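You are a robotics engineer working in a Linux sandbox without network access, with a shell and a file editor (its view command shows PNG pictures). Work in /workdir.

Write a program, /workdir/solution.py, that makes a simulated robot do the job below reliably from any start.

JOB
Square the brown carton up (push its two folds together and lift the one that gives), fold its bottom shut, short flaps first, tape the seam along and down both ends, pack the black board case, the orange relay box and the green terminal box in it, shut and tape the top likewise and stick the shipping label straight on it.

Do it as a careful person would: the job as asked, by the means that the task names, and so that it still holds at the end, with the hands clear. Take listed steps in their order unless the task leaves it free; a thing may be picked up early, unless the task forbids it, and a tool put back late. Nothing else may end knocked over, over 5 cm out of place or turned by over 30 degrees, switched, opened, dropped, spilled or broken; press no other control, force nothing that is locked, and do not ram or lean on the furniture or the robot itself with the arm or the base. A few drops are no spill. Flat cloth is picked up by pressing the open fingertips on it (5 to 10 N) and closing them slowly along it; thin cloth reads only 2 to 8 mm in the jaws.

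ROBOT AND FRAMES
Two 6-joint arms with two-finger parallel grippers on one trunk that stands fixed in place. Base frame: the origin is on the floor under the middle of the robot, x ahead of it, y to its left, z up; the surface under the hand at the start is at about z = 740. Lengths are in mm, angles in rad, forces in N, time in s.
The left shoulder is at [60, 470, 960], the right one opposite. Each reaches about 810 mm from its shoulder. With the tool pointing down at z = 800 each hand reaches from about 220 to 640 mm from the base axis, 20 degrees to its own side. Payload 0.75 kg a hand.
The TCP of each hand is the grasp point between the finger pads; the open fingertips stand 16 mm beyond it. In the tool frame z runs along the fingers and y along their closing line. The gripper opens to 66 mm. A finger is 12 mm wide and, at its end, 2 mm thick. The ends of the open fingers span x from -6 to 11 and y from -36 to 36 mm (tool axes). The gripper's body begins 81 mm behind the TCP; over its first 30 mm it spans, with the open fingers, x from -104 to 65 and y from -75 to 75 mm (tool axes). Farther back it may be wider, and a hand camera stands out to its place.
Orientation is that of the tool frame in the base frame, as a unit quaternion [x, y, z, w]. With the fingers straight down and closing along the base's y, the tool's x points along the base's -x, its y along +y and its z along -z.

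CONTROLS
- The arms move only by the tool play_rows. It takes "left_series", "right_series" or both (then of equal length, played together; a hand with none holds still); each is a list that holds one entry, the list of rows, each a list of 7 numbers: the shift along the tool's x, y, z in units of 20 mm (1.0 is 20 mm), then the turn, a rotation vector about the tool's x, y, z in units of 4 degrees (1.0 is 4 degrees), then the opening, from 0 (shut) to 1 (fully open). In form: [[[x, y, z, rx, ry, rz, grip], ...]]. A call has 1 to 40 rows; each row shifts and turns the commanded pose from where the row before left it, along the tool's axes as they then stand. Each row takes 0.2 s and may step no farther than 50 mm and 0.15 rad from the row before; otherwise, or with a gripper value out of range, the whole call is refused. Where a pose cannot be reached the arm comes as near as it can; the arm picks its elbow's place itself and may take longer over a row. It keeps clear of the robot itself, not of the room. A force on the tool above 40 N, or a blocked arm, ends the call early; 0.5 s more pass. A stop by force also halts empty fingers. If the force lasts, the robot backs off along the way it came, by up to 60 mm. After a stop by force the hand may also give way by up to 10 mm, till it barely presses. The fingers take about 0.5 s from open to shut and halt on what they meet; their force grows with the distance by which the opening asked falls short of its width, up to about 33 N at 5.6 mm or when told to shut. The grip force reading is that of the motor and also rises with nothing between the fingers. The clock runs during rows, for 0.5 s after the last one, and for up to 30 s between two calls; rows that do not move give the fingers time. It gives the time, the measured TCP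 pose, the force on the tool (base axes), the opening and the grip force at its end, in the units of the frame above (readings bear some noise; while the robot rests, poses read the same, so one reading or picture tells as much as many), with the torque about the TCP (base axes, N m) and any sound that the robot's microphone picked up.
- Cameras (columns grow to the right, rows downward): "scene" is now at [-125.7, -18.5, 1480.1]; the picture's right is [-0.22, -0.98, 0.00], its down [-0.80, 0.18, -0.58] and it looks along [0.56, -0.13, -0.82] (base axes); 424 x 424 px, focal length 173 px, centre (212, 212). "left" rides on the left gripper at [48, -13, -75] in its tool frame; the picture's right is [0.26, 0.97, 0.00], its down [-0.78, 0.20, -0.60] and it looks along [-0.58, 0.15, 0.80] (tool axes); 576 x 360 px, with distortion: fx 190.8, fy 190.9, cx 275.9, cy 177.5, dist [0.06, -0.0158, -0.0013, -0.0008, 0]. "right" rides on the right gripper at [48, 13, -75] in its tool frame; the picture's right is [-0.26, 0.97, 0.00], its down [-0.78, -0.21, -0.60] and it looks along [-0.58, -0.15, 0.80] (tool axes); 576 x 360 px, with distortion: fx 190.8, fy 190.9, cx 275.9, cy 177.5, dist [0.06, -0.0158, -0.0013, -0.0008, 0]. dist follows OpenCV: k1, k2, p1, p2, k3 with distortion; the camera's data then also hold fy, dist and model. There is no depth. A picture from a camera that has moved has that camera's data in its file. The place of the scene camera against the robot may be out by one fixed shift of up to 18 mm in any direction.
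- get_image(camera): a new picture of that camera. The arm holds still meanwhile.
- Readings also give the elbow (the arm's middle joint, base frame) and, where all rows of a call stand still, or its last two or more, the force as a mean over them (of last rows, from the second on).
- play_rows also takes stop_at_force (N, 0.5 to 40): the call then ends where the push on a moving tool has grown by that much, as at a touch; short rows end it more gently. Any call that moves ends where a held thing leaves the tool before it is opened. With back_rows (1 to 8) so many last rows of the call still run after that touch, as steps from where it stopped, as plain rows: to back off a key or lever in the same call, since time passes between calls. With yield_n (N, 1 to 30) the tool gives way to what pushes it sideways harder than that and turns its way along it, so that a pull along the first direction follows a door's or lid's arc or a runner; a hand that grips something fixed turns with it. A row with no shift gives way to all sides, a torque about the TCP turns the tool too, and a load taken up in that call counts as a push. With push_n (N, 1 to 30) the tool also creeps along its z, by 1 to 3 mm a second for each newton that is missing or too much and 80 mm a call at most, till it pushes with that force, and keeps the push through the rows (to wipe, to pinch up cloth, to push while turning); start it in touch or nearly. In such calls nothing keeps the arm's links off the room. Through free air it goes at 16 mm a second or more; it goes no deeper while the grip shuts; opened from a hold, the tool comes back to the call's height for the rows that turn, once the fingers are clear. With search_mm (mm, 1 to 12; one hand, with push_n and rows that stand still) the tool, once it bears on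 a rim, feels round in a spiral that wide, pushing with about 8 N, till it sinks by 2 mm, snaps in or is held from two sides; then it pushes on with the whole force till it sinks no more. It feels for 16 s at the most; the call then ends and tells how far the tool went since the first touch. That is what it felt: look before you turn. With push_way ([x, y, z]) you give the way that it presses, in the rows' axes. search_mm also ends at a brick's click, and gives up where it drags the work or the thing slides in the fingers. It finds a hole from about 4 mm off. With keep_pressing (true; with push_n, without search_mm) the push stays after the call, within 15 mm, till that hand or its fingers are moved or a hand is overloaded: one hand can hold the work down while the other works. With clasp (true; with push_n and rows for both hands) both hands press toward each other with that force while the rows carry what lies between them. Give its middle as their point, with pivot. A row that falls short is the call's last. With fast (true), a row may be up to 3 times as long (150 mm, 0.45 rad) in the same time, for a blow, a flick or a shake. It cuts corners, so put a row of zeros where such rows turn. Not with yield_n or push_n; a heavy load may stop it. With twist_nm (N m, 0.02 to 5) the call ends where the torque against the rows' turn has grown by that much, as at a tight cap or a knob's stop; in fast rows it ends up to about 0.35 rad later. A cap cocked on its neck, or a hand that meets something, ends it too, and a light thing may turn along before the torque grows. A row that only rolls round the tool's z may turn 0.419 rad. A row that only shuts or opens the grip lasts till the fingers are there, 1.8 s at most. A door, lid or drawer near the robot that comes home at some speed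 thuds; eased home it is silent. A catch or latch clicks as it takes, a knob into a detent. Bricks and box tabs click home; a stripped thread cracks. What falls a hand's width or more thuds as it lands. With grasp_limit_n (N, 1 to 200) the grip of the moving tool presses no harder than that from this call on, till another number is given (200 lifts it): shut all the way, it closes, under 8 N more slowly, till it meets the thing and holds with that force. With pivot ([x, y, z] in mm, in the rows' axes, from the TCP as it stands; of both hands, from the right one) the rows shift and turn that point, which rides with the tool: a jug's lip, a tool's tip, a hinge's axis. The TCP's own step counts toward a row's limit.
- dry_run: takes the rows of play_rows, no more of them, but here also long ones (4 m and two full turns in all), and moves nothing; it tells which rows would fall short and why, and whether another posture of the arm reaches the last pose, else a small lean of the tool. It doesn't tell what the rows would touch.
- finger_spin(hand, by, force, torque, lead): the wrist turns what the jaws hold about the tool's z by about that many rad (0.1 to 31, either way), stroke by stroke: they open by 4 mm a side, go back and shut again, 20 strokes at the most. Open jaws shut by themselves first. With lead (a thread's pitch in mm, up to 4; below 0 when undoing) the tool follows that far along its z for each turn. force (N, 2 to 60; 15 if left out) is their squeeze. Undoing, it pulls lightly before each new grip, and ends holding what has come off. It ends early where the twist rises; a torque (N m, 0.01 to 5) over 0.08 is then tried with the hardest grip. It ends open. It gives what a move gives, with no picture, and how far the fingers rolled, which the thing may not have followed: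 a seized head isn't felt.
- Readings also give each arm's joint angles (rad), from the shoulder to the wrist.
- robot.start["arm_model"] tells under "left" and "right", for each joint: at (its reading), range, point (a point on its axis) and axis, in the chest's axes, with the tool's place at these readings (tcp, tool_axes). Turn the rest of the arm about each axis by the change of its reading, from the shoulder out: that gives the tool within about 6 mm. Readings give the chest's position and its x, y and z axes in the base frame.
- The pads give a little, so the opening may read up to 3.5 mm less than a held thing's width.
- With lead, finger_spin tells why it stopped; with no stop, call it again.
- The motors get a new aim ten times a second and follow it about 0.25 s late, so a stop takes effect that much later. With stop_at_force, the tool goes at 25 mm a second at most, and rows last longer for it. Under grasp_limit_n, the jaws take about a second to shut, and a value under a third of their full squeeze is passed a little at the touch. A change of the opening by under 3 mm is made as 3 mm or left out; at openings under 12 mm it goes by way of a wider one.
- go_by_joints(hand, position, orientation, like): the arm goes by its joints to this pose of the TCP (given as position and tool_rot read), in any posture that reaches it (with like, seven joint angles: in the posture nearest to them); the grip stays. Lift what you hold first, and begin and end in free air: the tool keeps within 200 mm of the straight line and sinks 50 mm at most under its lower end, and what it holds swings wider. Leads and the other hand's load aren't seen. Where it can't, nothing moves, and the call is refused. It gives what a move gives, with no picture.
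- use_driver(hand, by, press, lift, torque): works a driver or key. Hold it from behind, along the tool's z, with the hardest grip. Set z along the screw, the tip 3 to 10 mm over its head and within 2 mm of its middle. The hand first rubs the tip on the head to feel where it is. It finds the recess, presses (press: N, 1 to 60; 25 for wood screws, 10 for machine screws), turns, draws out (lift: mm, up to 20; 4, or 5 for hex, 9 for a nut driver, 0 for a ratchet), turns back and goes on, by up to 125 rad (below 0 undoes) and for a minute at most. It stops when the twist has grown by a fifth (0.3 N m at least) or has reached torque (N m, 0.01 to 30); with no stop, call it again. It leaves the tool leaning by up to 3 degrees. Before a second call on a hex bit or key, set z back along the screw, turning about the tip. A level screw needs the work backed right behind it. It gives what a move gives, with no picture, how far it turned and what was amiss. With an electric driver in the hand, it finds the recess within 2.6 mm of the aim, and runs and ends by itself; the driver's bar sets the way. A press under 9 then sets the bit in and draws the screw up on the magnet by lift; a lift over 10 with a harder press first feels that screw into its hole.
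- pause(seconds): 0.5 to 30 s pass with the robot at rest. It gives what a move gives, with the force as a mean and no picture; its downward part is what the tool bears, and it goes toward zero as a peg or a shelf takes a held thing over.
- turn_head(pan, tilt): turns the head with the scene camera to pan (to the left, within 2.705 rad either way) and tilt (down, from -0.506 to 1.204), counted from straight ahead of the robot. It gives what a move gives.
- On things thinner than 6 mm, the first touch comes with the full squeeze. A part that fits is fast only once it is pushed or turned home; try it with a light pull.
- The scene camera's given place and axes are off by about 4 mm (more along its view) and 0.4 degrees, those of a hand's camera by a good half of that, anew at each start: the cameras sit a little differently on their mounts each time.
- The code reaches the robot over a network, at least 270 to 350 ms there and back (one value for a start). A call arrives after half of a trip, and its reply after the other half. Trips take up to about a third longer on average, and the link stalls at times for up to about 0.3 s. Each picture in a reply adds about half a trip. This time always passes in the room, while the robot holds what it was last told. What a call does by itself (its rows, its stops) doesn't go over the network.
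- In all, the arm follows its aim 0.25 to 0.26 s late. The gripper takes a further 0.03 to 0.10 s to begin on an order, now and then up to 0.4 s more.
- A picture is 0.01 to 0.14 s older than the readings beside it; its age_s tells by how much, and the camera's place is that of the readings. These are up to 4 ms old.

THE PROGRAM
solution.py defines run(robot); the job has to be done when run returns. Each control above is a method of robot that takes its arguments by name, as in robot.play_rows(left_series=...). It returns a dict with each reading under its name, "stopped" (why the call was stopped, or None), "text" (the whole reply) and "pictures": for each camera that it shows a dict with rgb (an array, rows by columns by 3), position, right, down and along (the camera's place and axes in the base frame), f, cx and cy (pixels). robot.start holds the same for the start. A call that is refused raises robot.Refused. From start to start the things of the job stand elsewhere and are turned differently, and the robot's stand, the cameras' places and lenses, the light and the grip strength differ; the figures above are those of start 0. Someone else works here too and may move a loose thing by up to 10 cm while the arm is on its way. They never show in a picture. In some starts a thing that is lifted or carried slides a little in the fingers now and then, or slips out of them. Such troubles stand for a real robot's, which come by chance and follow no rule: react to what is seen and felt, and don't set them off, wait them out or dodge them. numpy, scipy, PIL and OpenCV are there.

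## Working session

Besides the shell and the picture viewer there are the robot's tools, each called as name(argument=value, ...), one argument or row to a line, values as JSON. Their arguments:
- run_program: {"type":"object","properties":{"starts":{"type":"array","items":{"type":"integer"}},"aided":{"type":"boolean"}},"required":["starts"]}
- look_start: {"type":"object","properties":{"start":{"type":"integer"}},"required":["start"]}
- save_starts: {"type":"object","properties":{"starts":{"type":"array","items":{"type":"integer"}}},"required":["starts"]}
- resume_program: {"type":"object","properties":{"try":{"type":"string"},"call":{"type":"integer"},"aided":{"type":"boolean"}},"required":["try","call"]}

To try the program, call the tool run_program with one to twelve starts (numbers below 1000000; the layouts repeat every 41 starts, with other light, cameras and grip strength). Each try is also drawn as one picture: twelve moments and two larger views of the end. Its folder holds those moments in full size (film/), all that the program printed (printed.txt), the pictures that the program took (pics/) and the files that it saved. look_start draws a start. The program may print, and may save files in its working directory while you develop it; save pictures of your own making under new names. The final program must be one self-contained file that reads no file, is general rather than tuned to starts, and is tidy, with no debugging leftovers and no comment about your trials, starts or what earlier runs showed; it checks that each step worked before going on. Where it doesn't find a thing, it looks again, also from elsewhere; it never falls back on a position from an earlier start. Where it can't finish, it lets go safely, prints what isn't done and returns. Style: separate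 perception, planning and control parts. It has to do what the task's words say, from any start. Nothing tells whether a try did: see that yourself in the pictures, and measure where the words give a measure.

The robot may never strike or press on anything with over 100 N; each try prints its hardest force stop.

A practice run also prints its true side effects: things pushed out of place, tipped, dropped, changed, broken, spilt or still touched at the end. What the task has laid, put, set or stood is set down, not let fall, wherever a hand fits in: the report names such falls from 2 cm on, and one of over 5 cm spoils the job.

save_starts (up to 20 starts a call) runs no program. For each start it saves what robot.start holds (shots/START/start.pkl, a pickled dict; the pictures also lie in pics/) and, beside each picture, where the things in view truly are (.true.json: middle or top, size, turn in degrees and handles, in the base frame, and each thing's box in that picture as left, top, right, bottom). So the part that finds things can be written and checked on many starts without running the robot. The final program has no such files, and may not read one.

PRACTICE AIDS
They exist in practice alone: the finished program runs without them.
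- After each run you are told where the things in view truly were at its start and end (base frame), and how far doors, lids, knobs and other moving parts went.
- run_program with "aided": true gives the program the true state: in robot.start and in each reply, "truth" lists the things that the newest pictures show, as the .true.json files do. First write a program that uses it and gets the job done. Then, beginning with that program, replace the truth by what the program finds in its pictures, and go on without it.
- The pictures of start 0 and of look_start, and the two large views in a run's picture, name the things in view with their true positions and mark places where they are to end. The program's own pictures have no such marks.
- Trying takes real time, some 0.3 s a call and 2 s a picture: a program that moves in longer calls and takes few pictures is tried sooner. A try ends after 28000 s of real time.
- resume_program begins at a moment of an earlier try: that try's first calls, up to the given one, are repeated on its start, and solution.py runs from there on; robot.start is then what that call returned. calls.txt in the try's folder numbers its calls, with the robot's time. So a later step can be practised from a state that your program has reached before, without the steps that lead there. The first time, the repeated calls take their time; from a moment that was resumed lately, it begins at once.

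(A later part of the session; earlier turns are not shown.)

resume_program(
  try="022_start17",
  call=13,
  aided=true,
)

```text
start 17: the program ran to its end; ended at 98 s after 34 calls; force stops 2, the hardest at 40 N; side effects: none; picture: runs/023_start17/film.png
truly, at the start (base frame, mm): brown carton middle [425.0, -135.0, 742.0], turned -90.0 degrees; black board case middle [479.0, 236.0, 753.0], turned 173.0 degrees; brown carton inside top [383.0, -135.0, 818.0], turned -90.0 degrees; orange relay box middle [367.0, 69.0, 757.0], turned 174.0 degrees; green terminal box middle [341.0, 196.0, 755.0], turned 75.0 degrees; shipping label middle [535.0, 110.0, 815.0], turned -90.0 degrees; brown carton back bottom flap middle [339.0, -285.0, 751.0], turned to 0.0 degrees (shut 90.0, open 0.0); brown carton front bottom flap middle [339.0, -135.0, 742.0], turned to 0.0 degrees (shut 90.0, open 0.0); brown carton back wall middle [425.0, -285.0, 751.0], turned to 178.0 degrees (shut 90.0, open 0.0); brown carton left bottom flap middle [343.0, -100.0, 748.0], turned to 0.0 degrees (shut 90.0, open 0.0); brown carton left wall middle [425.0, -100.0, 748.0], turned to 2.0 degrees (shut 90.0, open 0.0); brown carton back top flap middle [511.0, -285.0, 751.0], turned to 0.0 degrees (shut 90.0, open 0.0); brown carton front top flap middle [511.0, -135.0, 742.0], turned to 0.0 degrees (shut 90.0, open 0.0); brown carton left top flap middle [507.0, -100.0, 748.0], turned to 0.0 degrees (shut 90.0, open 0.0); label feeder middle [561.0, 110.0, 777.0], turned -90.0 degrees; blue tape gun middle [449.0, -533.0, 769.0], turned 5.0 degrees
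truly, at the end (base frame, mm): black board case middle [479.0, 236.0, 753.0], turned 173.0 degrees; brown carton inside top [388.0, -142.0, 818.0], turned -91.0 degrees; orange relay box middle [367.0, 69.0, 757.0], turned 174.0 degrees; green terminal box middle [341.0, 196.0, 755.0], turned 75.0 degrees; shipping label middle [536.0, 108.0, 815.0], turned -89.0 degrees; brown carton right wall middle [428.0, -327.0, 747.0], turned to 4.3 degrees (shut 90.0, open 0.0); brown carton back wall middle [429.0, -292.0, 757.0], turned to 175.7 degrees (shut 90.0, open 0.0); brown carton right top flap middle [511.0, -328.0, 748.0], turned to 0.4 degrees (shut 90.0, open 0.0); brown carton right bottom flap middle [346.0, -326.0, 748.0], turned to 0.8 degrees (shut 90.0, open 0.0); brown carton back top flap middle [515.0, -293.0, 757.0], turned to 0.0 degrees (shut 90.0, open 0.0); brown carton back bottom flap middle [342.0, -291.0, 757.0], turned to -0.4 degrees (shut 90.0, open 0.0); blue tape gun middle [449.0, -533.0, 769.0], turned 5.0 degrees; brown carton left bottom flap middle [348.0, -106.0, 751.0], turned to -0.0 degrees (shut 90.0, open 0.0); brown carton left wall middle [431.0, -107.0, 751.0], turned to 4.3 degrees (shut 90.0, open 0.0); brown carton front bottom flap middle [344.0, -141.0, 742.0], turned to 0.5 degrees (shut 90.0, open 0.0); brown carton left top flap middle [513.0, -108.0, 751.0], turned to 0.3 degrees (shut 90.0, open 0.0)
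truly, parts that move: brown carton back bottom flap turns from 90 (shut) to 0 (open) degrees: 0 at the start, -0.4 to 0 on the way, -0.4 at the end; brown carton front bottom flap turns from 90 (shut) to 0 (open) degrees: 0 at the start, 0 to 0.5 on the way, 0.5 at the end; brown carton back wall turns from 90 (shut) to 0 (open) degrees: 178 at the start, 155.3 to 178 on the way, 175.7 at the end; brown carton left bottom flap turns from 90 (shut) to 0 (open) degrees: 0 at the start, 0 to 0 on the way, -0 at the end; brown carton left wall turns from 90 (shut) to 0 (open) degrees: 2 at the start, 2 to 24.7 on the way, 4.3 at the end; brown carton back top flap turns from 90 (shut) to 0 (open) degrees: 0 at the start, 0 to 0 on the way, 0 at the end; brown carton front top flap turns from 90 (shut) to 0 (open) degrees: 0 at the start, 0 to 0.2 on the way, 0.2 at the end; brown carton left top flap turns from 90 (shut) to 0 (open) degrees: 0 at the start, 0 to 0.3 on the way, 0.3 at the end
```

```bash
cd /workdir && head -20 runs/022_start17/calls.txt; ./lg 33; python3 v/show.py last 3 0.7 5:
```

```text
1 4.5 s play_rows
2 10.2 s play_rows
3 14.3 s play_rows
4 16.8 s play_rows
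5 18.7 s play_rows
6 20.2 s play_rows
7 21.6 s play_rows
8 23.0 s play_rows
9 24.9 s play_rows
10 27.3 s play_rows
11 29.0 s play_rows
12 30.6 s play_rows
13 32.5 s play_rows
14 35.7 s play_rows
15 40.6 s play_rows
16 44.2 s play_rows
17 44.5 s get_image
18 49.8 s play_rows
19 52.1 s play_rows
20 52.5 s get_image
20:18:58
runs/023_start17
#33 R(453 -184 990) e(2 0 9)1 F(9 3 1) g2.4  Lw=83.5 Rw=83.5 |carton (302 -136 868) y-91 t90 
box [ 376.5 -143.1  867.6] [ 2.7 90.   0.9] 83.5
#34 L(471 -43 756) e(56 -44 -228)74 F(15 -16 0)  Lw=22.2 |carton (457 -164 745) y-96 t2 left hand out of reach, approached as far as the arm can: row 6 (row 6: joint 2 at its end (1 is at the shoulder); short by 4.0 mm and 0.035 rad) stopped in row 7 (left hand): the force on the tool passed its limit a
#35 L(473 -41 759) e(2 2 4)1 F(1 -0 -6)  Lw=19.8 |carton (458 -162 749) y-97 t2 
#36 L(473 -43 759) e(2 0 3)1 F(1 0 2)  Lw=19.8 |carton (459 -162 750) y-97 t2 
#37 L(472 -42 759) e(2 1 3)1 F(-12 14 4)  Lw=18.6 
#38 L(472 -42 757) e(2 0 1)0 F(-13 14 7)  Lw=18.6 |carton (459 -162 749) y-97 t3 
#39 L(465 -39 761) e(52 -14 -230)68 F(-15 16 4)  Lw=16.1 |carton (454 -160 752) y-95 t4 stopped in row 5 (left hand): the force on the tool passed its limit a
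#40 L(411 -37 993) e(-3 -5 2)4 F(5 -6 -4)  Lw=4.3 |carton (430 -142 742) y-91 t0 heard: thud 
#41 L(410 -36 994) e(-4 -5 3)4 F(4 -4 -4)  Lw=4.3 
#42 L(410 -42 992) e(-4 -4 1)4 F(-11 10 -3)  Lw=4.3 
#43 L(411 -52 990) e(-3 -3 1)4 F(-12 13 -3)  Lw=4.3 
#44 L(405 -62 984) e(-3 -3 2)4 F(-11 14 -3)  Lw=4.3 
#45 L(405 -49 993) e(-3 -5 3)4 F(9 -11 -1)  Lw=4.3 
#46 L(406 -31 994) e(-3 -5 3)4 F(13 -13 1)  Lw=4.3 
#47 L(406 -20 993) e(-3 -5 3)4 F(13 -12 1)  Lw=4.3 
#48 L(394 -76 974) e(-4 -4 2)4 F(-12 16 -4)  Lw=4.3 
#49 L(385 -83 960) e(-3 -4 2)4 F(-8 12 -2)  Lw=4.3 
#50 L(376 -86 947) e(-2 -4 2)4 F(-8 12 -2)  Lw=4.3 
#51 L(375 -86 934) e(-2 -5 2)4 F(5 -7 4)  Lw=4.3 
#52 pic scene 
#53 L(374 -86 947) e(-3 -4 2)4 F(1 -2 -4)  Lw=4.3 
#54 L(374 -84 962) e(-4 -6 3)5 F(13 -20 3)  Lw=4.3 
#55 L(374 -77 975) e(-4 -5 2)4 F(13 -18 1)  Lw=4.3 
#56 L(375 -52 988) e(-3 -5 4)5 F(11 -15 -0)  Lw=4.3 
#57 L(375 -78 957) e(-3 -4 1)4 F(-8 12 -2)  Lw=4.3 
#58 L(374 -76 934) e(-4 -5 1)4 F(-9 13 -1)  Lw=4.3 
#59 L(375 -72 927) e(-3 -5 1)4 F(4 -6 4)  Lw=4.3 
#60 L(375 -69 919) e(-3 -4 -0)4 F(-10 16 -3)  Lw=4.3 
#61 L(376 -68 915) e(-2 -5 1)4 F(-9 17 -2)  Lw=4.3 
#62 pic scene 
#63 L(374 -77 928) e(-4 -5 1)4 F(15 -21 1)  Lw=4.3 
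#64 L(374 -86 947) e(-4 -4 3)4 F(12 -18 1)  Lw=4.3 
#65 L(375 -76 974) e(-3 -4 2)4 F(10 -14 1)  Lw=4.3 
#66 pic scene 
#67 pic left 
last 9
```

resume_program(
  try="022_start17",
  call=33,
  aided=true,
)

```text
start 17: the program ran to its end; ended at 138 s after 30 calls; force stops 0; side effects: sp carton left bottom is still touched; sp carton back bottom is still touched; picture: runs/024_start17/film.png
truly, at the start (base frame, mm): brown carton middle [425.0, -135.0, 742.0], turned -90.0 degrees; black board case middle [479.0, 236.0, 753.0], turned 173.0 degrees; brown carton inside top [383.0, -135.0, 818.0], turned -90.0 degrees; orange relay box middle [367.0, 69.0, 757.0], turned 174.0 degrees; green terminal box middle [341.0, 196.0, 755.0], turned 75.0 degrees; shipping label middle [535.0, 110.0, 815.0], turned -90.0 degrees; brown carton back bottom flap middle [339.0, -285.0, 751.0], turned to 0.0 degrees (shut 90.0, open 0.0); brown carton front bottom flap middle [339.0, -135.0, 742.0], turned to 0.0 degrees (shut 90.0, open 0.0); brown carton back wall middle [425.0, -285.0, 751.0], turned to 178.0 degrees (shut 90.0, open 0.0); brown carton left bottom flap middle [343.0, -100.0, 748.0], turned to 0.0 degrees (shut 90.0, open 0.0); brown carton left wall middle [425.0, -100.0, 748.0], turned to 2.0 degrees (shut 90.0, open 0.0); brown carton back top flap middle [511.0, -285.0, 751.0], turned to 0.0 degrees (shut 90.0, open 0.0); brown carton front top flap middle [511.0, -135.0, 742.0], turned to 0.0 degrees (shut 90.0, open 0.0); brown carton left top flap middle [507.0, -100.0, 748.0], turned to 0.0 degrees (shut 90.0, open 0.0); label feeder middle [561.0, 110.0, 777.0], turned -90.0 degrees; blue tape gun middle [449.0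, -533.0, 769.0], turned 5.0 degrees
truly, at the end (base frame, mm): brown carton middle [318.0, -228.0, 864.0], turned -91.0 degrees; black board case middle [479.0, 236.0, 753.0], turned 173.0 degrees; brown carton inside top [394.0, -229.0, 908.0], turned -91.0 degrees; orange relay box middle [367.0, 69.0, 757.0], turned 174.0 degrees; green terminal box middle [341.0, 196.0, 755.0], turned 75.0 degrees; shipping label middle [535.0, 110.0, 815.0], turned -90.0 degrees; brown carton left bottom flap middle [387.0, -86.0, 948.0], turned to 2.1 degrees (shut 90.0, open 0.0); brown carton back bottom flap middle [456.0, -166.0, 953.0], turned to 0.5 degrees (shut 90.0, open 0.0); brown carton left wall middle [389.0, -85.0, 866.0], turned to 115.2 degrees (shut 90.0, open 0.0); brown carton back wall middle [458.0, -166.0, 867.0], turned to 64.8 degrees (shut 90.0, open 0.0); brown carton right bottom flap middle [386.0, -309.0, 948.0], turned to -0.0 degrees (shut 90.0, open 0.0); brown carton front bottom flap middle [316.0, -228.0, 950.0], turned to 0.1 degrees (shut 90.0, open 0.0); brown carton right wall middle [388.0, -308.0, 865.0], turned to 115.2 degrees (shut 90.0, open 0.0); brown carton left top flap middle [390.0, -85.0, 783.0], turned to 0.0 degrees (shut 90.0, open 0.0); brown carton right top flap middle [389.0, -309.0, 783.0], turned to -0.0 degrees (shut 90.0, open 0.0); brown carton front top flap middle [320.0, -228.0, 778.0], turned to 0.2 degrees (shut 90.0, open 0.0)
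truly, parts that move: brown carton back bottom flap turns from 90 (shut) to 0 (open) degrees: 0 at the start, -1.8 to 1.1 on the way, 0.5 at the end; brown carton front bottom flap turns from 90 (shut) to 0 (open) degrees: 0 at the start, 0 to 0.1 on the way, 0.1 at the end; brown carton back wall turns from 90 (shut) to 0 (open) degrees: 178 at the start, 61.4 to 178 on the way, 64.8 at the end; brown carton left bottom flap turns from 90 (shut) to 0 (open) degrees: 0 at the start, 0 to 11 on the way, 2.1 at the end; brown carton left wall turns from 90 (shut) to 0 (open) degrees: 2 at the start, 2 to 118.6 on the way, 115.2 at the end; brown carton back top flap turns from 90 (shut) to 0 (open) degrees: 0 at the start, 0 to 0.5 on the way, 0.5 at the end; brown carton front top flap turns from 90 (shut) to 0 (open) degrees: 0 at the start, 0 to 0.2 on the way, 0.2 at the end; brown carton left top flap turns from 90 (shut) to 0 (open) degrees: 0 at the start, 0 to 0 on the way, 0 at the end
```

```bash
cd /workdir && ./lg 33; python3 v/show.py last 2 0.8 5:
```

```text
20:21:01
runs/024_start17
#33 R(453 -184 990) e(2 0 9)1 F(9 3 1) g2.4  Lw=83.5 Rw=83.5 |carton (302 -136 868) y-91 t90 
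box [ 376.5 -143.1  867.6] [ 2.7 90.   0.9] 83.5
#34 L(415 1 984) e(0 -0 1)1 F(-9 10 -2)  Lw=83.1 Rw=83.1 |carton (302 -135 868) y-91 t90 
#35 L(415 1 984) e(1 -0 0)0 F(-8 10 -2)  Lw=83.0 Rw=83.0 
#36 L(417 -25 991) e(3 0 0)0 F(-11 11 -2)  Lw=82.8 Rw=82.8 
#37 L(418 -30 991) e(4 2 0)1 F(-10 12 -2)  LB=3 Lw=82.7 Rw=82.7 |carton (302 -136 867) y-91 t90 
#38 L(421 -34 991) e(7 4 0)1 F(-11 12 -2)  LB=6 Lw=82.9 Rw=82.9 |carton (302 -137 867) y-91 t90 
#39 L(422 -45 990) e(9 5 1)1 F(-12 14 -2)  LB=10 Lw=88.3 Rw=88.3 |carton (302 -154 867) y-91 t90 
#40 L(417 -54 983) e(9 5 1)1 F(-13 17 -3)  LB=11 Lw=97.9 Rw=97.9 |carton (305 -181 867) y-91 t90 
#41 L(410 -45 992) e(2 -1 2)0 F(14 -15 1)  LB=3 Lw=97.9 Rw=97.9 |carton (304 -181 867) y-91 t90 
#42 L(410 -27 993) e(1 -1 2)0 F(12 -14 1)  Lw=97.9 Rw=97.9 |carton (303 -181 867) y-90 t90 
#43 L(410 -16 992) e(1 -1 2)1 F(13 -12 -0)  Lw=97.9 Rw=97.9 |carton (303 -181 867) y-91 t90 
#44 L(403 -70 973) e(5 2 1)0 F(-12 18 -3)  LB=8 Lw=112.7 Rw=112.7 |carton (314 -221 865) y-92 t90 
#45 L(391 -78 959) e(3 1 0)0 F(-4 8 1)  LB=8 Lw=115.9 Rw=115.9 |carton (318 -230 864) y-92 t89 
#46 L(380 -82 946) e(3 -0 1)0 F(-11 17 -3)  LB=4 Lw=117.4 Rw=117.4 |carton (321 -235 864) y-91 t89 
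#47 L(381 -80 935) e(3 1 2)1 F(-13 20 -2)  LB=4 Lw=118.0 Rw=118.0 |carton (322 -236 864) y-92 t89 
#48 pic scene 
#49 L(379 -83 943) e(1 -1 -2)0 F(12 -17 -1)  LB=4 Lw=118.5 Rw=118.5 |carton (323 -237 864) y-91 t89 
#50 L(378 -81 960) e(0 -3 2)1 F(12 -17 -0)  LB=2 Lw=118.3 Rw=118.3 |carton (323 -236 864) y-91 t89 
#51 L(378 -73 975) e(0 -2 2)1 F(14 -17 1)  Lw=115.0 Rw=115.0 |carton (318 -227 864) y-91 t89 
#52 L(379 -50 986) e(0 -3 2)0 F(12 -14 1)  Lw=101.0 Rw=101.0 |carton (306 -192 864) y-91 t89 
#53 L(381 -73 956) e(3 2 -0)0 F(-12 17 -4)  LB=5 Lw=113.2 Rw=113.2 |carton (316 -224 864) y-91 t89 
#54 L(381 -72 934) e(3 -1 2)0 F(2 -2 4)  LB=4 Lw=113.3 Rw=113.3 
#55 L(380 -68 927) e(2 -1 2)1 F(-8 13 -1)  LB=3 Lw=113.2 Rw=113.2 
#56 L(381 -65 920) e(3 -1 1)0 F(-12 18 -2)  LB=3 Lw=113.1 Rw=113.1 |carton (316 -223 864) y-91 t89 
#57 L(380 -64 915) e(2 -1 1)1 F(-12 18 -2)  LB=3 Lw=113.1 Rw=113.1 
#58 pic scene 
#59 L(382 -71 925) e(4 1 -1)0 F(5 -6 -4)  LB=5 Lw=113.6 Rw=113.6 |carton (317 -225 864) y-91 t89 
#60 L(381 -81 944) e(3 0 -1)0 F(12 -17 0)  LB=4 Lw=118.6 Rw=118.6 |carton (323 -237 864) y-91 t89 
#61 L(380 -73 975) e(2 -2 3)1 F(14 -18 1)  LB=2 Lw=115.3 Rw=115.3 |carton (318 -228 864) y-91 t89 
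#62 pic scene 
#63 pic left 
last 9
```

View /workdir/v/a.png

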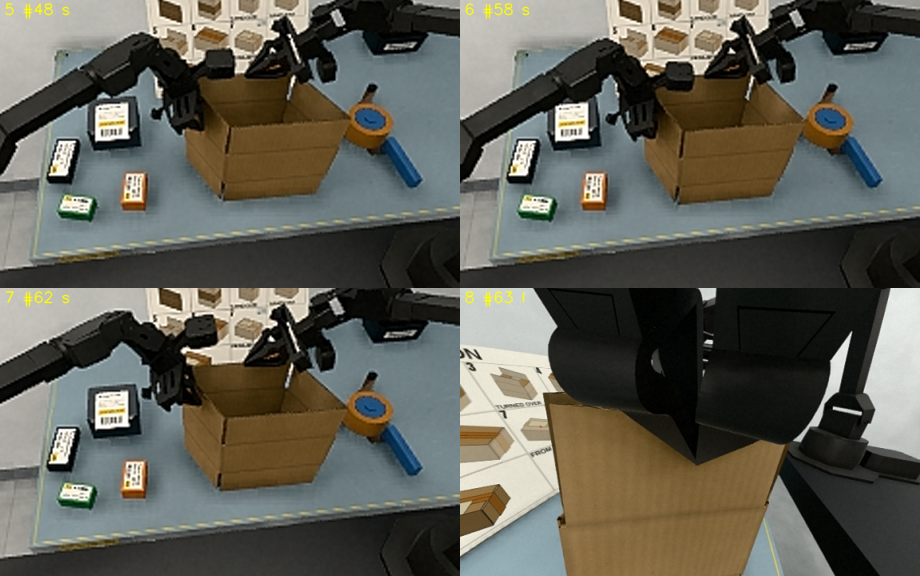

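```bash
cd /workdir && ls && cat src/ORDER && wc -l src/*.py exp/*.py && cat mk lg
```

```text
__pycache__
cal
exp
lg
mk
pics
runs
shots
solution.py
src
start0
v
geo head carton control vision see plan
   45 src/base0.py
   30 src/carton.py
  179 src/control.py
   91 src/dev.py
  155 src/geo.py
    2 src/head.py
  175 src/plan.py
   29 src/replay.py
   43 src/see.py
  140 src/vision.py
   23 exp/cal.py
   21 exp/e1.py
    4 exp/e10.py
   11 exp/e11.py
    4 exp/e12.py
   17 exp/e13.py
   19 exp/e14.py
   19 exp/e15.py
   17 exp/e2.py
   24 exp/e3.py
   27 exp/e4.py
   31 exp/e5.py
   21 exp/e6.py
   18 exp/e7.py
   35 exp/e8.py
   32 exp/e9.py
   69 exp/sq.py
 1281 total
#!/bin/bash
# mk exp.py [run call]
cd /workdir; (for f in $(cat src/ORDER) replay dev; do cat src/$f.py; echo; echo; done; cat "$1"; echo; echo "_run=run"; if [ -n "$2" ]; then echo "def run(robot): _run(Replay(robot,'$2',$3))"; else echo "def run(robot): _run(Replay(robot))"; fi) > solution.py; python3 -m py_compile solution.py; date +%T
#!/bin/bash
# lg [from-call] [run]
cd /workdir; date +%T; if [ -n "$2" ]; then d=$(ls -d runs/$2* | tail -1); else d=$(ls -d runs/* | sort -t/ -k2 -n | tail -1); fi; echo $d
awk -v n=${1:-0} '/^#[0-9]+/{split($1,a,"#"); if(a[2]+0>=n) on=1} on||n==0' $d/log.txt
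```

```bash
cd /workdir && cat src/geo.py src/head.py src/carton.py src/control.py
```

```text
import numpy as np
import cv2
from scipy.spatial.transform import Rotation

# ---------------------------------------------------------------- geometry
X, Y, Z = np.eye(3)
HANDS = ("left", "right")


def vec(*v):
    return np.array(v, float)


def unit(v):
    v = np.asarray(v, float)
    return v / np.linalg.norm(v)


def rot(axis, degrees):
    return Rotation.from_rotvec(unit(axis) * np.radians(degrees)).as_matrix()


def rotvec(R):
    return Rotation.from_matrix(R).as_rotvec()


def from_rotvec(v):
    return Rotation.from_rotvec(v).as_matrix()


def axes(z, x=None, y=None):
    """Right-handed axes with the given z, and x (or y) as near as can be to the one given."""
    z = unit(z)
    if x is not None:
        x = unit(x - z * (x @ z))
        y = np.cross(z, x)
    else:
        y = unit(y - z * (y @ z))
        x = np.cross(y, z)
    return np.column_stack([x, y, z])


class Pose:
    """A place and an orientation; a @ b chains two, a @ points carries points."""

    def __init__(self, p=(0, 0, 0), R=np.eye(3)):
        self.p, self.R = np.array(p, float), np.array(R, float)

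    def __matmul__(self, other):
        if isinstance(other, Pose):
            return Pose(self.p + self.R @ other.p, self.R @ other.R)
        return np.asarray(other, float) @ self.R.T + self.p

    def inv(self):
        return Pose(-self.R.T @ self.p, self.R.T)

    def shifted(self, d):
        return Pose(self.p + d, self.R)

    def backed(self, mm):
        return Pose(self.p - mm * self.R[:, 2], self.R)

    def turned(self, R, about):
        return Pose(about + R @ (self.p - about), R @ self.R)

    def toward(self, other, t):
        return Pose(self.p + t * (other.p - self.p), self.R @ from_rotvec(t * rotvec(self.R.T @ other.R)))

    def gap(self, other):
        """Distance (mm) and angle (degrees) to another pose."""
        return np.linalg.norm(other.p - self.p), np.degrees(np.linalg.norm(rotvec(self.R.T @ other.R)))


def wrap(degrees, period=360):
    return (degrees + period / 2) % period - period / 2


# ---------------------------------------------------------------- arm kinematics
SHOULDER = {"left": vec(60, 470, 960), "right": vec(60, -470, 960)}
SENSE = {"left": -1, "right": 1}
ELBOW_OFFSET, UPPER_ARM, FOREARM, HAND_LENGTH = 59.55, 300.0, 300.0, 199.7
JOINT_LOW = vec(-3.054, -1.815, 0.035, -3.054, -1.833, -3.054)
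JOINT_HIGH = vec(3.054, 1.222, 3.107, 3.054, 2.199, 3.054)


def _rz(a):
    c, s = np.cos(a), np.sin(a)
    return np.array([[c, -s, 0], [s, c, 0], [0, 0, 1]])


def _ry(a):
    c, s = np.cos(a), np.sin(a)
    return np.array([[c, 0, s], [0, 1, 0], [-s, 0, c]])


def arm_chain(hand, q):
    """Elbow, wrist and tool pose at the six joint angles q."""
    s = SENSE[hand]
    R = _rz(s * q[0]) @ _ry(q[1])
    elbow = SHOULDER[hand] + R @ vec(ELBOW_OFFSET, 0, UPPER_ARM)
    R = R @ _ry(q[2])
    wrist = elbow + FOREARM * R[:, 2]
    R = R @ _rz(s * q[3]) @ _ry(q[4]) @ _rz(s * q[5])
    return elbow, wrist, Pose(wrist + HAND_LENGTH * R[:, 2], R)


def tool_pose(hand, q):
    return arm_chain(hand, q)[2]


def joint_torques(hand, q, forces):
    """The torques (N m) that forces (last joint affected, point, vector) put on the joints."""
    s, shoulder = SENSE[hand], SHOULDER[hand]
    elbow, wrist, tool = arm_chain(hand, q)
    across, along = _rz(s * q[0])[:, 1], unit(wrist - elbow)
    pitch = from_rotvec(along * s * q[3]) @ across
    spins = np.array([s * Z, across, across, s * along, pitch, s * tool.R[:, 2]])
    points = np.array([shoulder, shoulder, elbow, wrist, wrist, wrist])
    return sum(1e-3 * (np.cross(at - points, force) * spins).sum(1) * (np.arange(6) <= last) for last, at, force in forces)


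def weight_torques(hand, q):
    """The torques that the arm's own weight puts on its joints."""
    elbow, wrist, tool = arm_chain(hand, q)
    return joint_torques(hand, q, [(1, 0.33 * SHOULDER[hand] + 0.67 * elbow, -7.75 * Z),
                                   (2, 0.38 * elbow + 0.62 * wrist, -7.16 * Z), (4, tool @ vec(-13, 0, -89), -8.44 * Z)])


def solve_arm(hand, pose, near=None):
    """Elbow-up joint angles for a tool pose, the wrist as near as can be to `near`; None if too far."""
    s = SENSE[hand]
    w = pose.p - HAND_LENGTH * pose.R[:, 2] - SHOULDER[hand]
    upper, bend = np.hypot(ELBOW_OFFSET, UPPER_ARM), np.arctan2(ELBOW_OFFSET, UPPER_ARM)
    c = (w @ w - upper ** 2 - FOREARM ** 2) / (2 * upper * FOREARM)
    if abs(c) > 1:
        return None
    knee = np.arccos(c)
    swing = np.arctan2(w[1], w[0])
    lift = np.arctan2(np.hypot(w[0], w[1]), w[2]) - np.arctan2(FOREARM * np.sin(knee), upper + FOREARM * c)
    M = (_rz(swing) @ _ry(lift + knee)).T @ pose.R
    a, b, g = np.arctan2(M[1, 2], M[0, 2]), np.arccos(np.clip(M[2, 2], -1, 1)), np.arctan2(M[2, 1], -M[2, 0])
    near = vec(0, 0, 0, 0, 1, 0) if near is None else near
    options = []
    for wrist in ((a, b, g), (a + np.pi, -b, g + np.pi)):
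        q = vec(s * swing, lift - bend, knee + bend, s * wrist[0], wrist[1], s * wrist[2])
        q[[3, 5]] = near[[3, 5]] + wrap(q[[3, 5]] - near[[3, 5]], 2 * np.pi)
        options.append(q)
    return min(options, key=lambda q: np.abs(q - near)[3:].sum())


def joint_room(q):
    """How far (rad) the nearest joint is from its end, or the elbow from being stretched."""
    if q is None:
        return -1.0
    return min((q - JOINT_LOW).min(), (JOINT_HIGH - q).min(), q[2] - 0.3)
import itertools
from scipy import ndimage
# ---------------------------------------------------------------- the carton
BENCH = 740.0                                  # height of the bench top
LENGTH, WIDTH, HEIGHT, BOARD, FLAP = 220.0, 150.0, 96.0, 3.2, 76.0
SUNK = 3.6                                     # a short flap's crease lies that much below a long flap's


def carton_blocks(pose, angle=90.0, top=(0, 0, 0, 0), bottom=(0, 0, 0, 0)):
    """The twelve panels. The pose has its origin inside the front wall, x to the right wall, y to the top, z inward.

    Flap angles are 0 when open and 90 when shut, for the front, right, back and left wall."""
    slant = WIDTH * vec(np.cos(np.radians(angle)), 0, np.sin(np.radians(angle)))
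    walls = [(vec(0, 0, 0), 0, LENGTH), (LENGTH / 2 * X + slant / 2, angle, WIDTH),
             (slant, 180, LENGTH), (-LENGTH / 2 * X + slant / 2, 180 + angle, WIDTH)]
    blocks = []
    for i, (middle, turn, span) in enumerate(walls):
        wall = pose @ Pose(middle, rot(Y, -turn)) @ Pose(-BOARD / 2 * Z)
        crease = HEIGHT / 2 - SUNK * (i % 2)
        blocks.append((wall, vec(span / 2, crease, BOARD / 2)))
        for end, folds in ((1, top), (-1, bottom)):
            flap = wall @ Pose(end * crease * Y, rot(X, end * folds[i])) @ Pose(end * FLAP / 2 * Y)
            blocks.append((flap, vec(span / 2 - 3, FLAP / 2, BOARD / 2)))
    return blocks


def lying(x, y, yaw):
    return Pose((x, y, BENCH + BOARD), rot(Z, yaw))


def flat_blocks(x, y, yaw):
    return carton_blocks(lying(x, y, yaw), 2.0)
# ---------------------------------------------------------------- control
OPEN = 66.0                                    # the gripper's widest opening
SAG = np.radians(vec(0, 0.15, 0.125, 0.42, 0.1, 0))         # rad a joint gives per N m of the arm's weight
DRAG = np.radians(vec(0.09, 0.15, 0.35, 0.18, 0.2, 0.22))   # rad a joint trails its aim, by friction
LOAD_DRAG = np.radians(vec(0, 0.088, 0, 0, 0, 0))           # and that much more per N m
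GIVE = np.radians(vec(0.75, 0.22, 0.14, 0.55, 0.3, 0))      # rad a joint gives per N m of a push
JOINT_PACE = vec(16, 16, 14, 9, 9, 8)                       # rows per rad


class Trouble(Exception):
    """A step did not work."""


class Arm:
    """One arm: where it truly is, and what must be commanded to bring it to a true pose."""

    def __init__(self, hand, reading):
        self.hand = hand
        self.zero = np.zeros(6)        # true joint angles less the read ones
        self.mount = Pose()            # the hand camera's true pose in the frame given for it
        self.trim = np.zeros(6)        # learnt rest of the tracking error
        self.heading = np.zeros(6)     # the way each joint last went
        self.push = np.zeros(3)        # the force that the fingertips are to push with
        self.read(reading)
        self.opening = min(OPEN, self.gap)
        self.goal = self.q
        self.aim = Pose(self.pose_read.p + vec(1, 0, 7.5), axes(-Z, x=self.pose_read.R[:, 0]))

    def read(self, reading):
        self.q_read = np.delete(np.array(reading[self.hand + "_joint angles"], float), 2)
        self.pose_read = Pose(reading[self.hand + "_position"],
                              Rotation.from_quat(reading[self.hand + "_tool_rot"]).as_matrix())
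        self.gap = reading[self.hand + "_finger_gap"]
        self.force = np.array(reading[self.hand + "_wrist_force"], float)

    def calibrate(self, zero, mount):
        self.goal = self.goal + zero - self.zero
        self.zero, self.mount = zero, mount

    @property
    def q(self):
        return self.q_read + self.zero

    @property
    def pose(self):
        return tool_pose(self.hand, self.q)

    @property
    def target(self):
        return tool_pose(self.hand, self.goal)

    def command(self, q, push):
        """Take q as the next goal, pushing with that force there, and give the pose to command for it."""
        self.heading = np.clip(self.heading + (q - self.goal) / np.radians(0.15), -1, 1)
        self.goal, self.push = q, push
        torques = weight_torques(self.hand, q)
        lead = (DRAG + LOAD_DRAG * np.abs(torques)) * self.heading - SAG * torques - self.trim
        lead += GIVE * joint_torques(self.hand, q, [(5, self.target @ (12 * Z), push)])
        return tool_pose(self.hand, q - self.zero + lead)

    def learn(self):
        """Take the present miss into the trim, so that the next command makes it good."""
        miss = self.q - self.goal
        large = np.abs(miss) > np.radians(0.07)
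        self.trim = np.clip(self.trim + miss * large, -0.06, 0.06)
        self.heading = np.where(large, -np.sign(miss), self.heading)

    def resume(self):
        """After a stop the robot aims where it stands."""
        self.aim, self.goal = self.pose_read, self.q
        self.heading, self.push = np.zeros(6), np.zeros(3)


class Rig:
    """The robot: both arms and the cameras."""

    def __init__(self, robot):
        self.robot = robot
        self.arms = {hand: Arm(hand, robot.start) for hand in HANDS}
        self.left, self.right = self.arms["left"], self.arms["right"]

    def call(self, name, **arguments):
        reply = getattr(self.robot, name)(**arguments)
        if "left_position" in reply:
            for arm in self.arms.values():
                arm.read(reply)
        return reply

    def play(self, paths, rest=0, ease=True, **options):
        """Run equally long lists of (joint angles, opening, push), a row each. Gives False if stopped on the way."""
        aims = {hand: [(self.arms[hand].command(q, push), opening) for q, opening, push in path]
                for hand, path in paths.items()}
        rows = {hand: [] for hand in paths}
        steps = list(zip(*aims.values()))
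        for step in steps:
            gaps = [self.arms[hand].aim.gap(pose) for hand, (pose, _) in zip(aims, step)]
            size = max(max(mm / 48, degrees / 8.2) for mm, degrees in gaps)
            shares = [1 / left for left in range(int(size) + 1, 0, -1)]
            if ease and step is steps[-1] and size > 0.03:
                shares[-1:] = [0.55, 0.67, 1]
            for hand, (pose, opening) in zip(aims, step):
                arm = self.arms[hand]
                for share in shares:
                    via = arm.aim.toward(pose, share)
                    shift = arm.aim.inv() @ via
                    rows[hand].append(np.r_[shift.p / 20, rotvec(shift.R) / np.radians(4), opening / OPEN].tolist())
                    arm.aim, arm.opening = via, opening
        for hand in rows:
            rows[hand] += [[0.0] * 6 + [self.arms[hand].opening / OPEN]] * rest
        for first in range(0, len(rows[hand]), 40):
            reply = self.call("play_rows", **{hand + "_series": [rows[hand][first:first + 40]] for hand in rows},
                              **options)
            if reply["stopped"] or "short by" in reply["text"]:
                for hand in rows:
                    self.arms[hand].resume()
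                return False
        return True

    def move(self, left=None, right=None, pace=20, turn=5, rest=0, **options):
        """Go in straight lines through waypoints, at most pace mm and turn degrees a row.

        A waypoint is a pose, an opening, a force to push with, or a tuple of these; what it leaves out stays."""
        ways = {hand: way if isinstance(way, list) else [way]
                for hand, way in zip(HANDS, (left, right)) if way is not None}
        now = {hand: (self.arms[hand].goal, self.arms[hand].opening, self.arms[hand].push) for hand in ways}
        paths = {hand: [] for hand in ways}
        for i in range(max(map(len, ways.values()))):
            ends, size = {}, 0
            for hand, way in ways.items():
                q, opening, push = now[hand]
                start = pose = tool_pose(hand, q)
                point = way[min(i, len(way) - 1)]
                for item in point if isinstance(point, tuple) else (point,):
                    if isinstance(item, Pose):
                        pose = item
                    elif np.ndim(item):
                        push = item
                    else:
                        opening = float(np.clip(item, 0, OPEN))
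                mm, degrees = start.gap(pose)
                size = max(size, mm / pace, degrees / turn, np.linalg.norm(push - now[hand][2]) / 3)
                ends[hand] = (start, pose, opening, push)
            count = int(size - 1e-3) + 1
            for hand, (start, pose, opening, push) in ends.items():
                q, _, before = now[hand]
                for share in np.arange(1, count + 1) / count:
                    q = solve_arm(hand, start.toward(pose, share), q)
                    if joint_room(q) < 0:
                        raise Trouble("the %s arm cannot reach %s" % (hand, pose.p.round()))
                    paths[hand].append((q, opening, before + share * (push - before)))
                now[hand] = paths[hand][-1]
        return self.play(paths, rest, **options)

    def swing(self, left=None, right=None, rest=0):
        """Go by the joints through lists of joint angles."""
        paths = {}
        for hand, way in zip(HANDS, (left, right)):
            if way is not None:
                arm, paths[hand] = self.arms[hand], []
                for a, b in zip([arm.goal] + way, way):
                    count = int(np.abs((b - a) * JOINT_PACE).max()) + 1
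                    paths[hand] += [(a + (b - a) * k / count, arm.opening, np.zeros(3)) for k in range(1, count + 1)]
        length = max(map(len, paths.values()))
        return self.play({hand: path + path[-1:] * (length - len(path)) for hand, path in paths.items()}, rest)

    def settle(self, *hands, within=1.5):
        """Make good what the soft joints fall short of the goal; only in free air."""
        for _ in range(3):
            gaps = {hand: self.arms[hand].pose.gap(self.arms[hand].target) for hand in hands}
            off = [self.arms[hand] for hand, (mm, degrees) in gaps.items() if mm > within or degrees > within / 2]
            if not off:
                break
            for arm in off:
                arm.learn()
            self.play({arm.hand: [(arm.goal, arm.opening, arm.push)] for arm in off})

    def look(self, camera):
        picture = self.call("get_image", camera=camera)["pictures"][camera]
        return View(picture, self.arms.get(camera))
```

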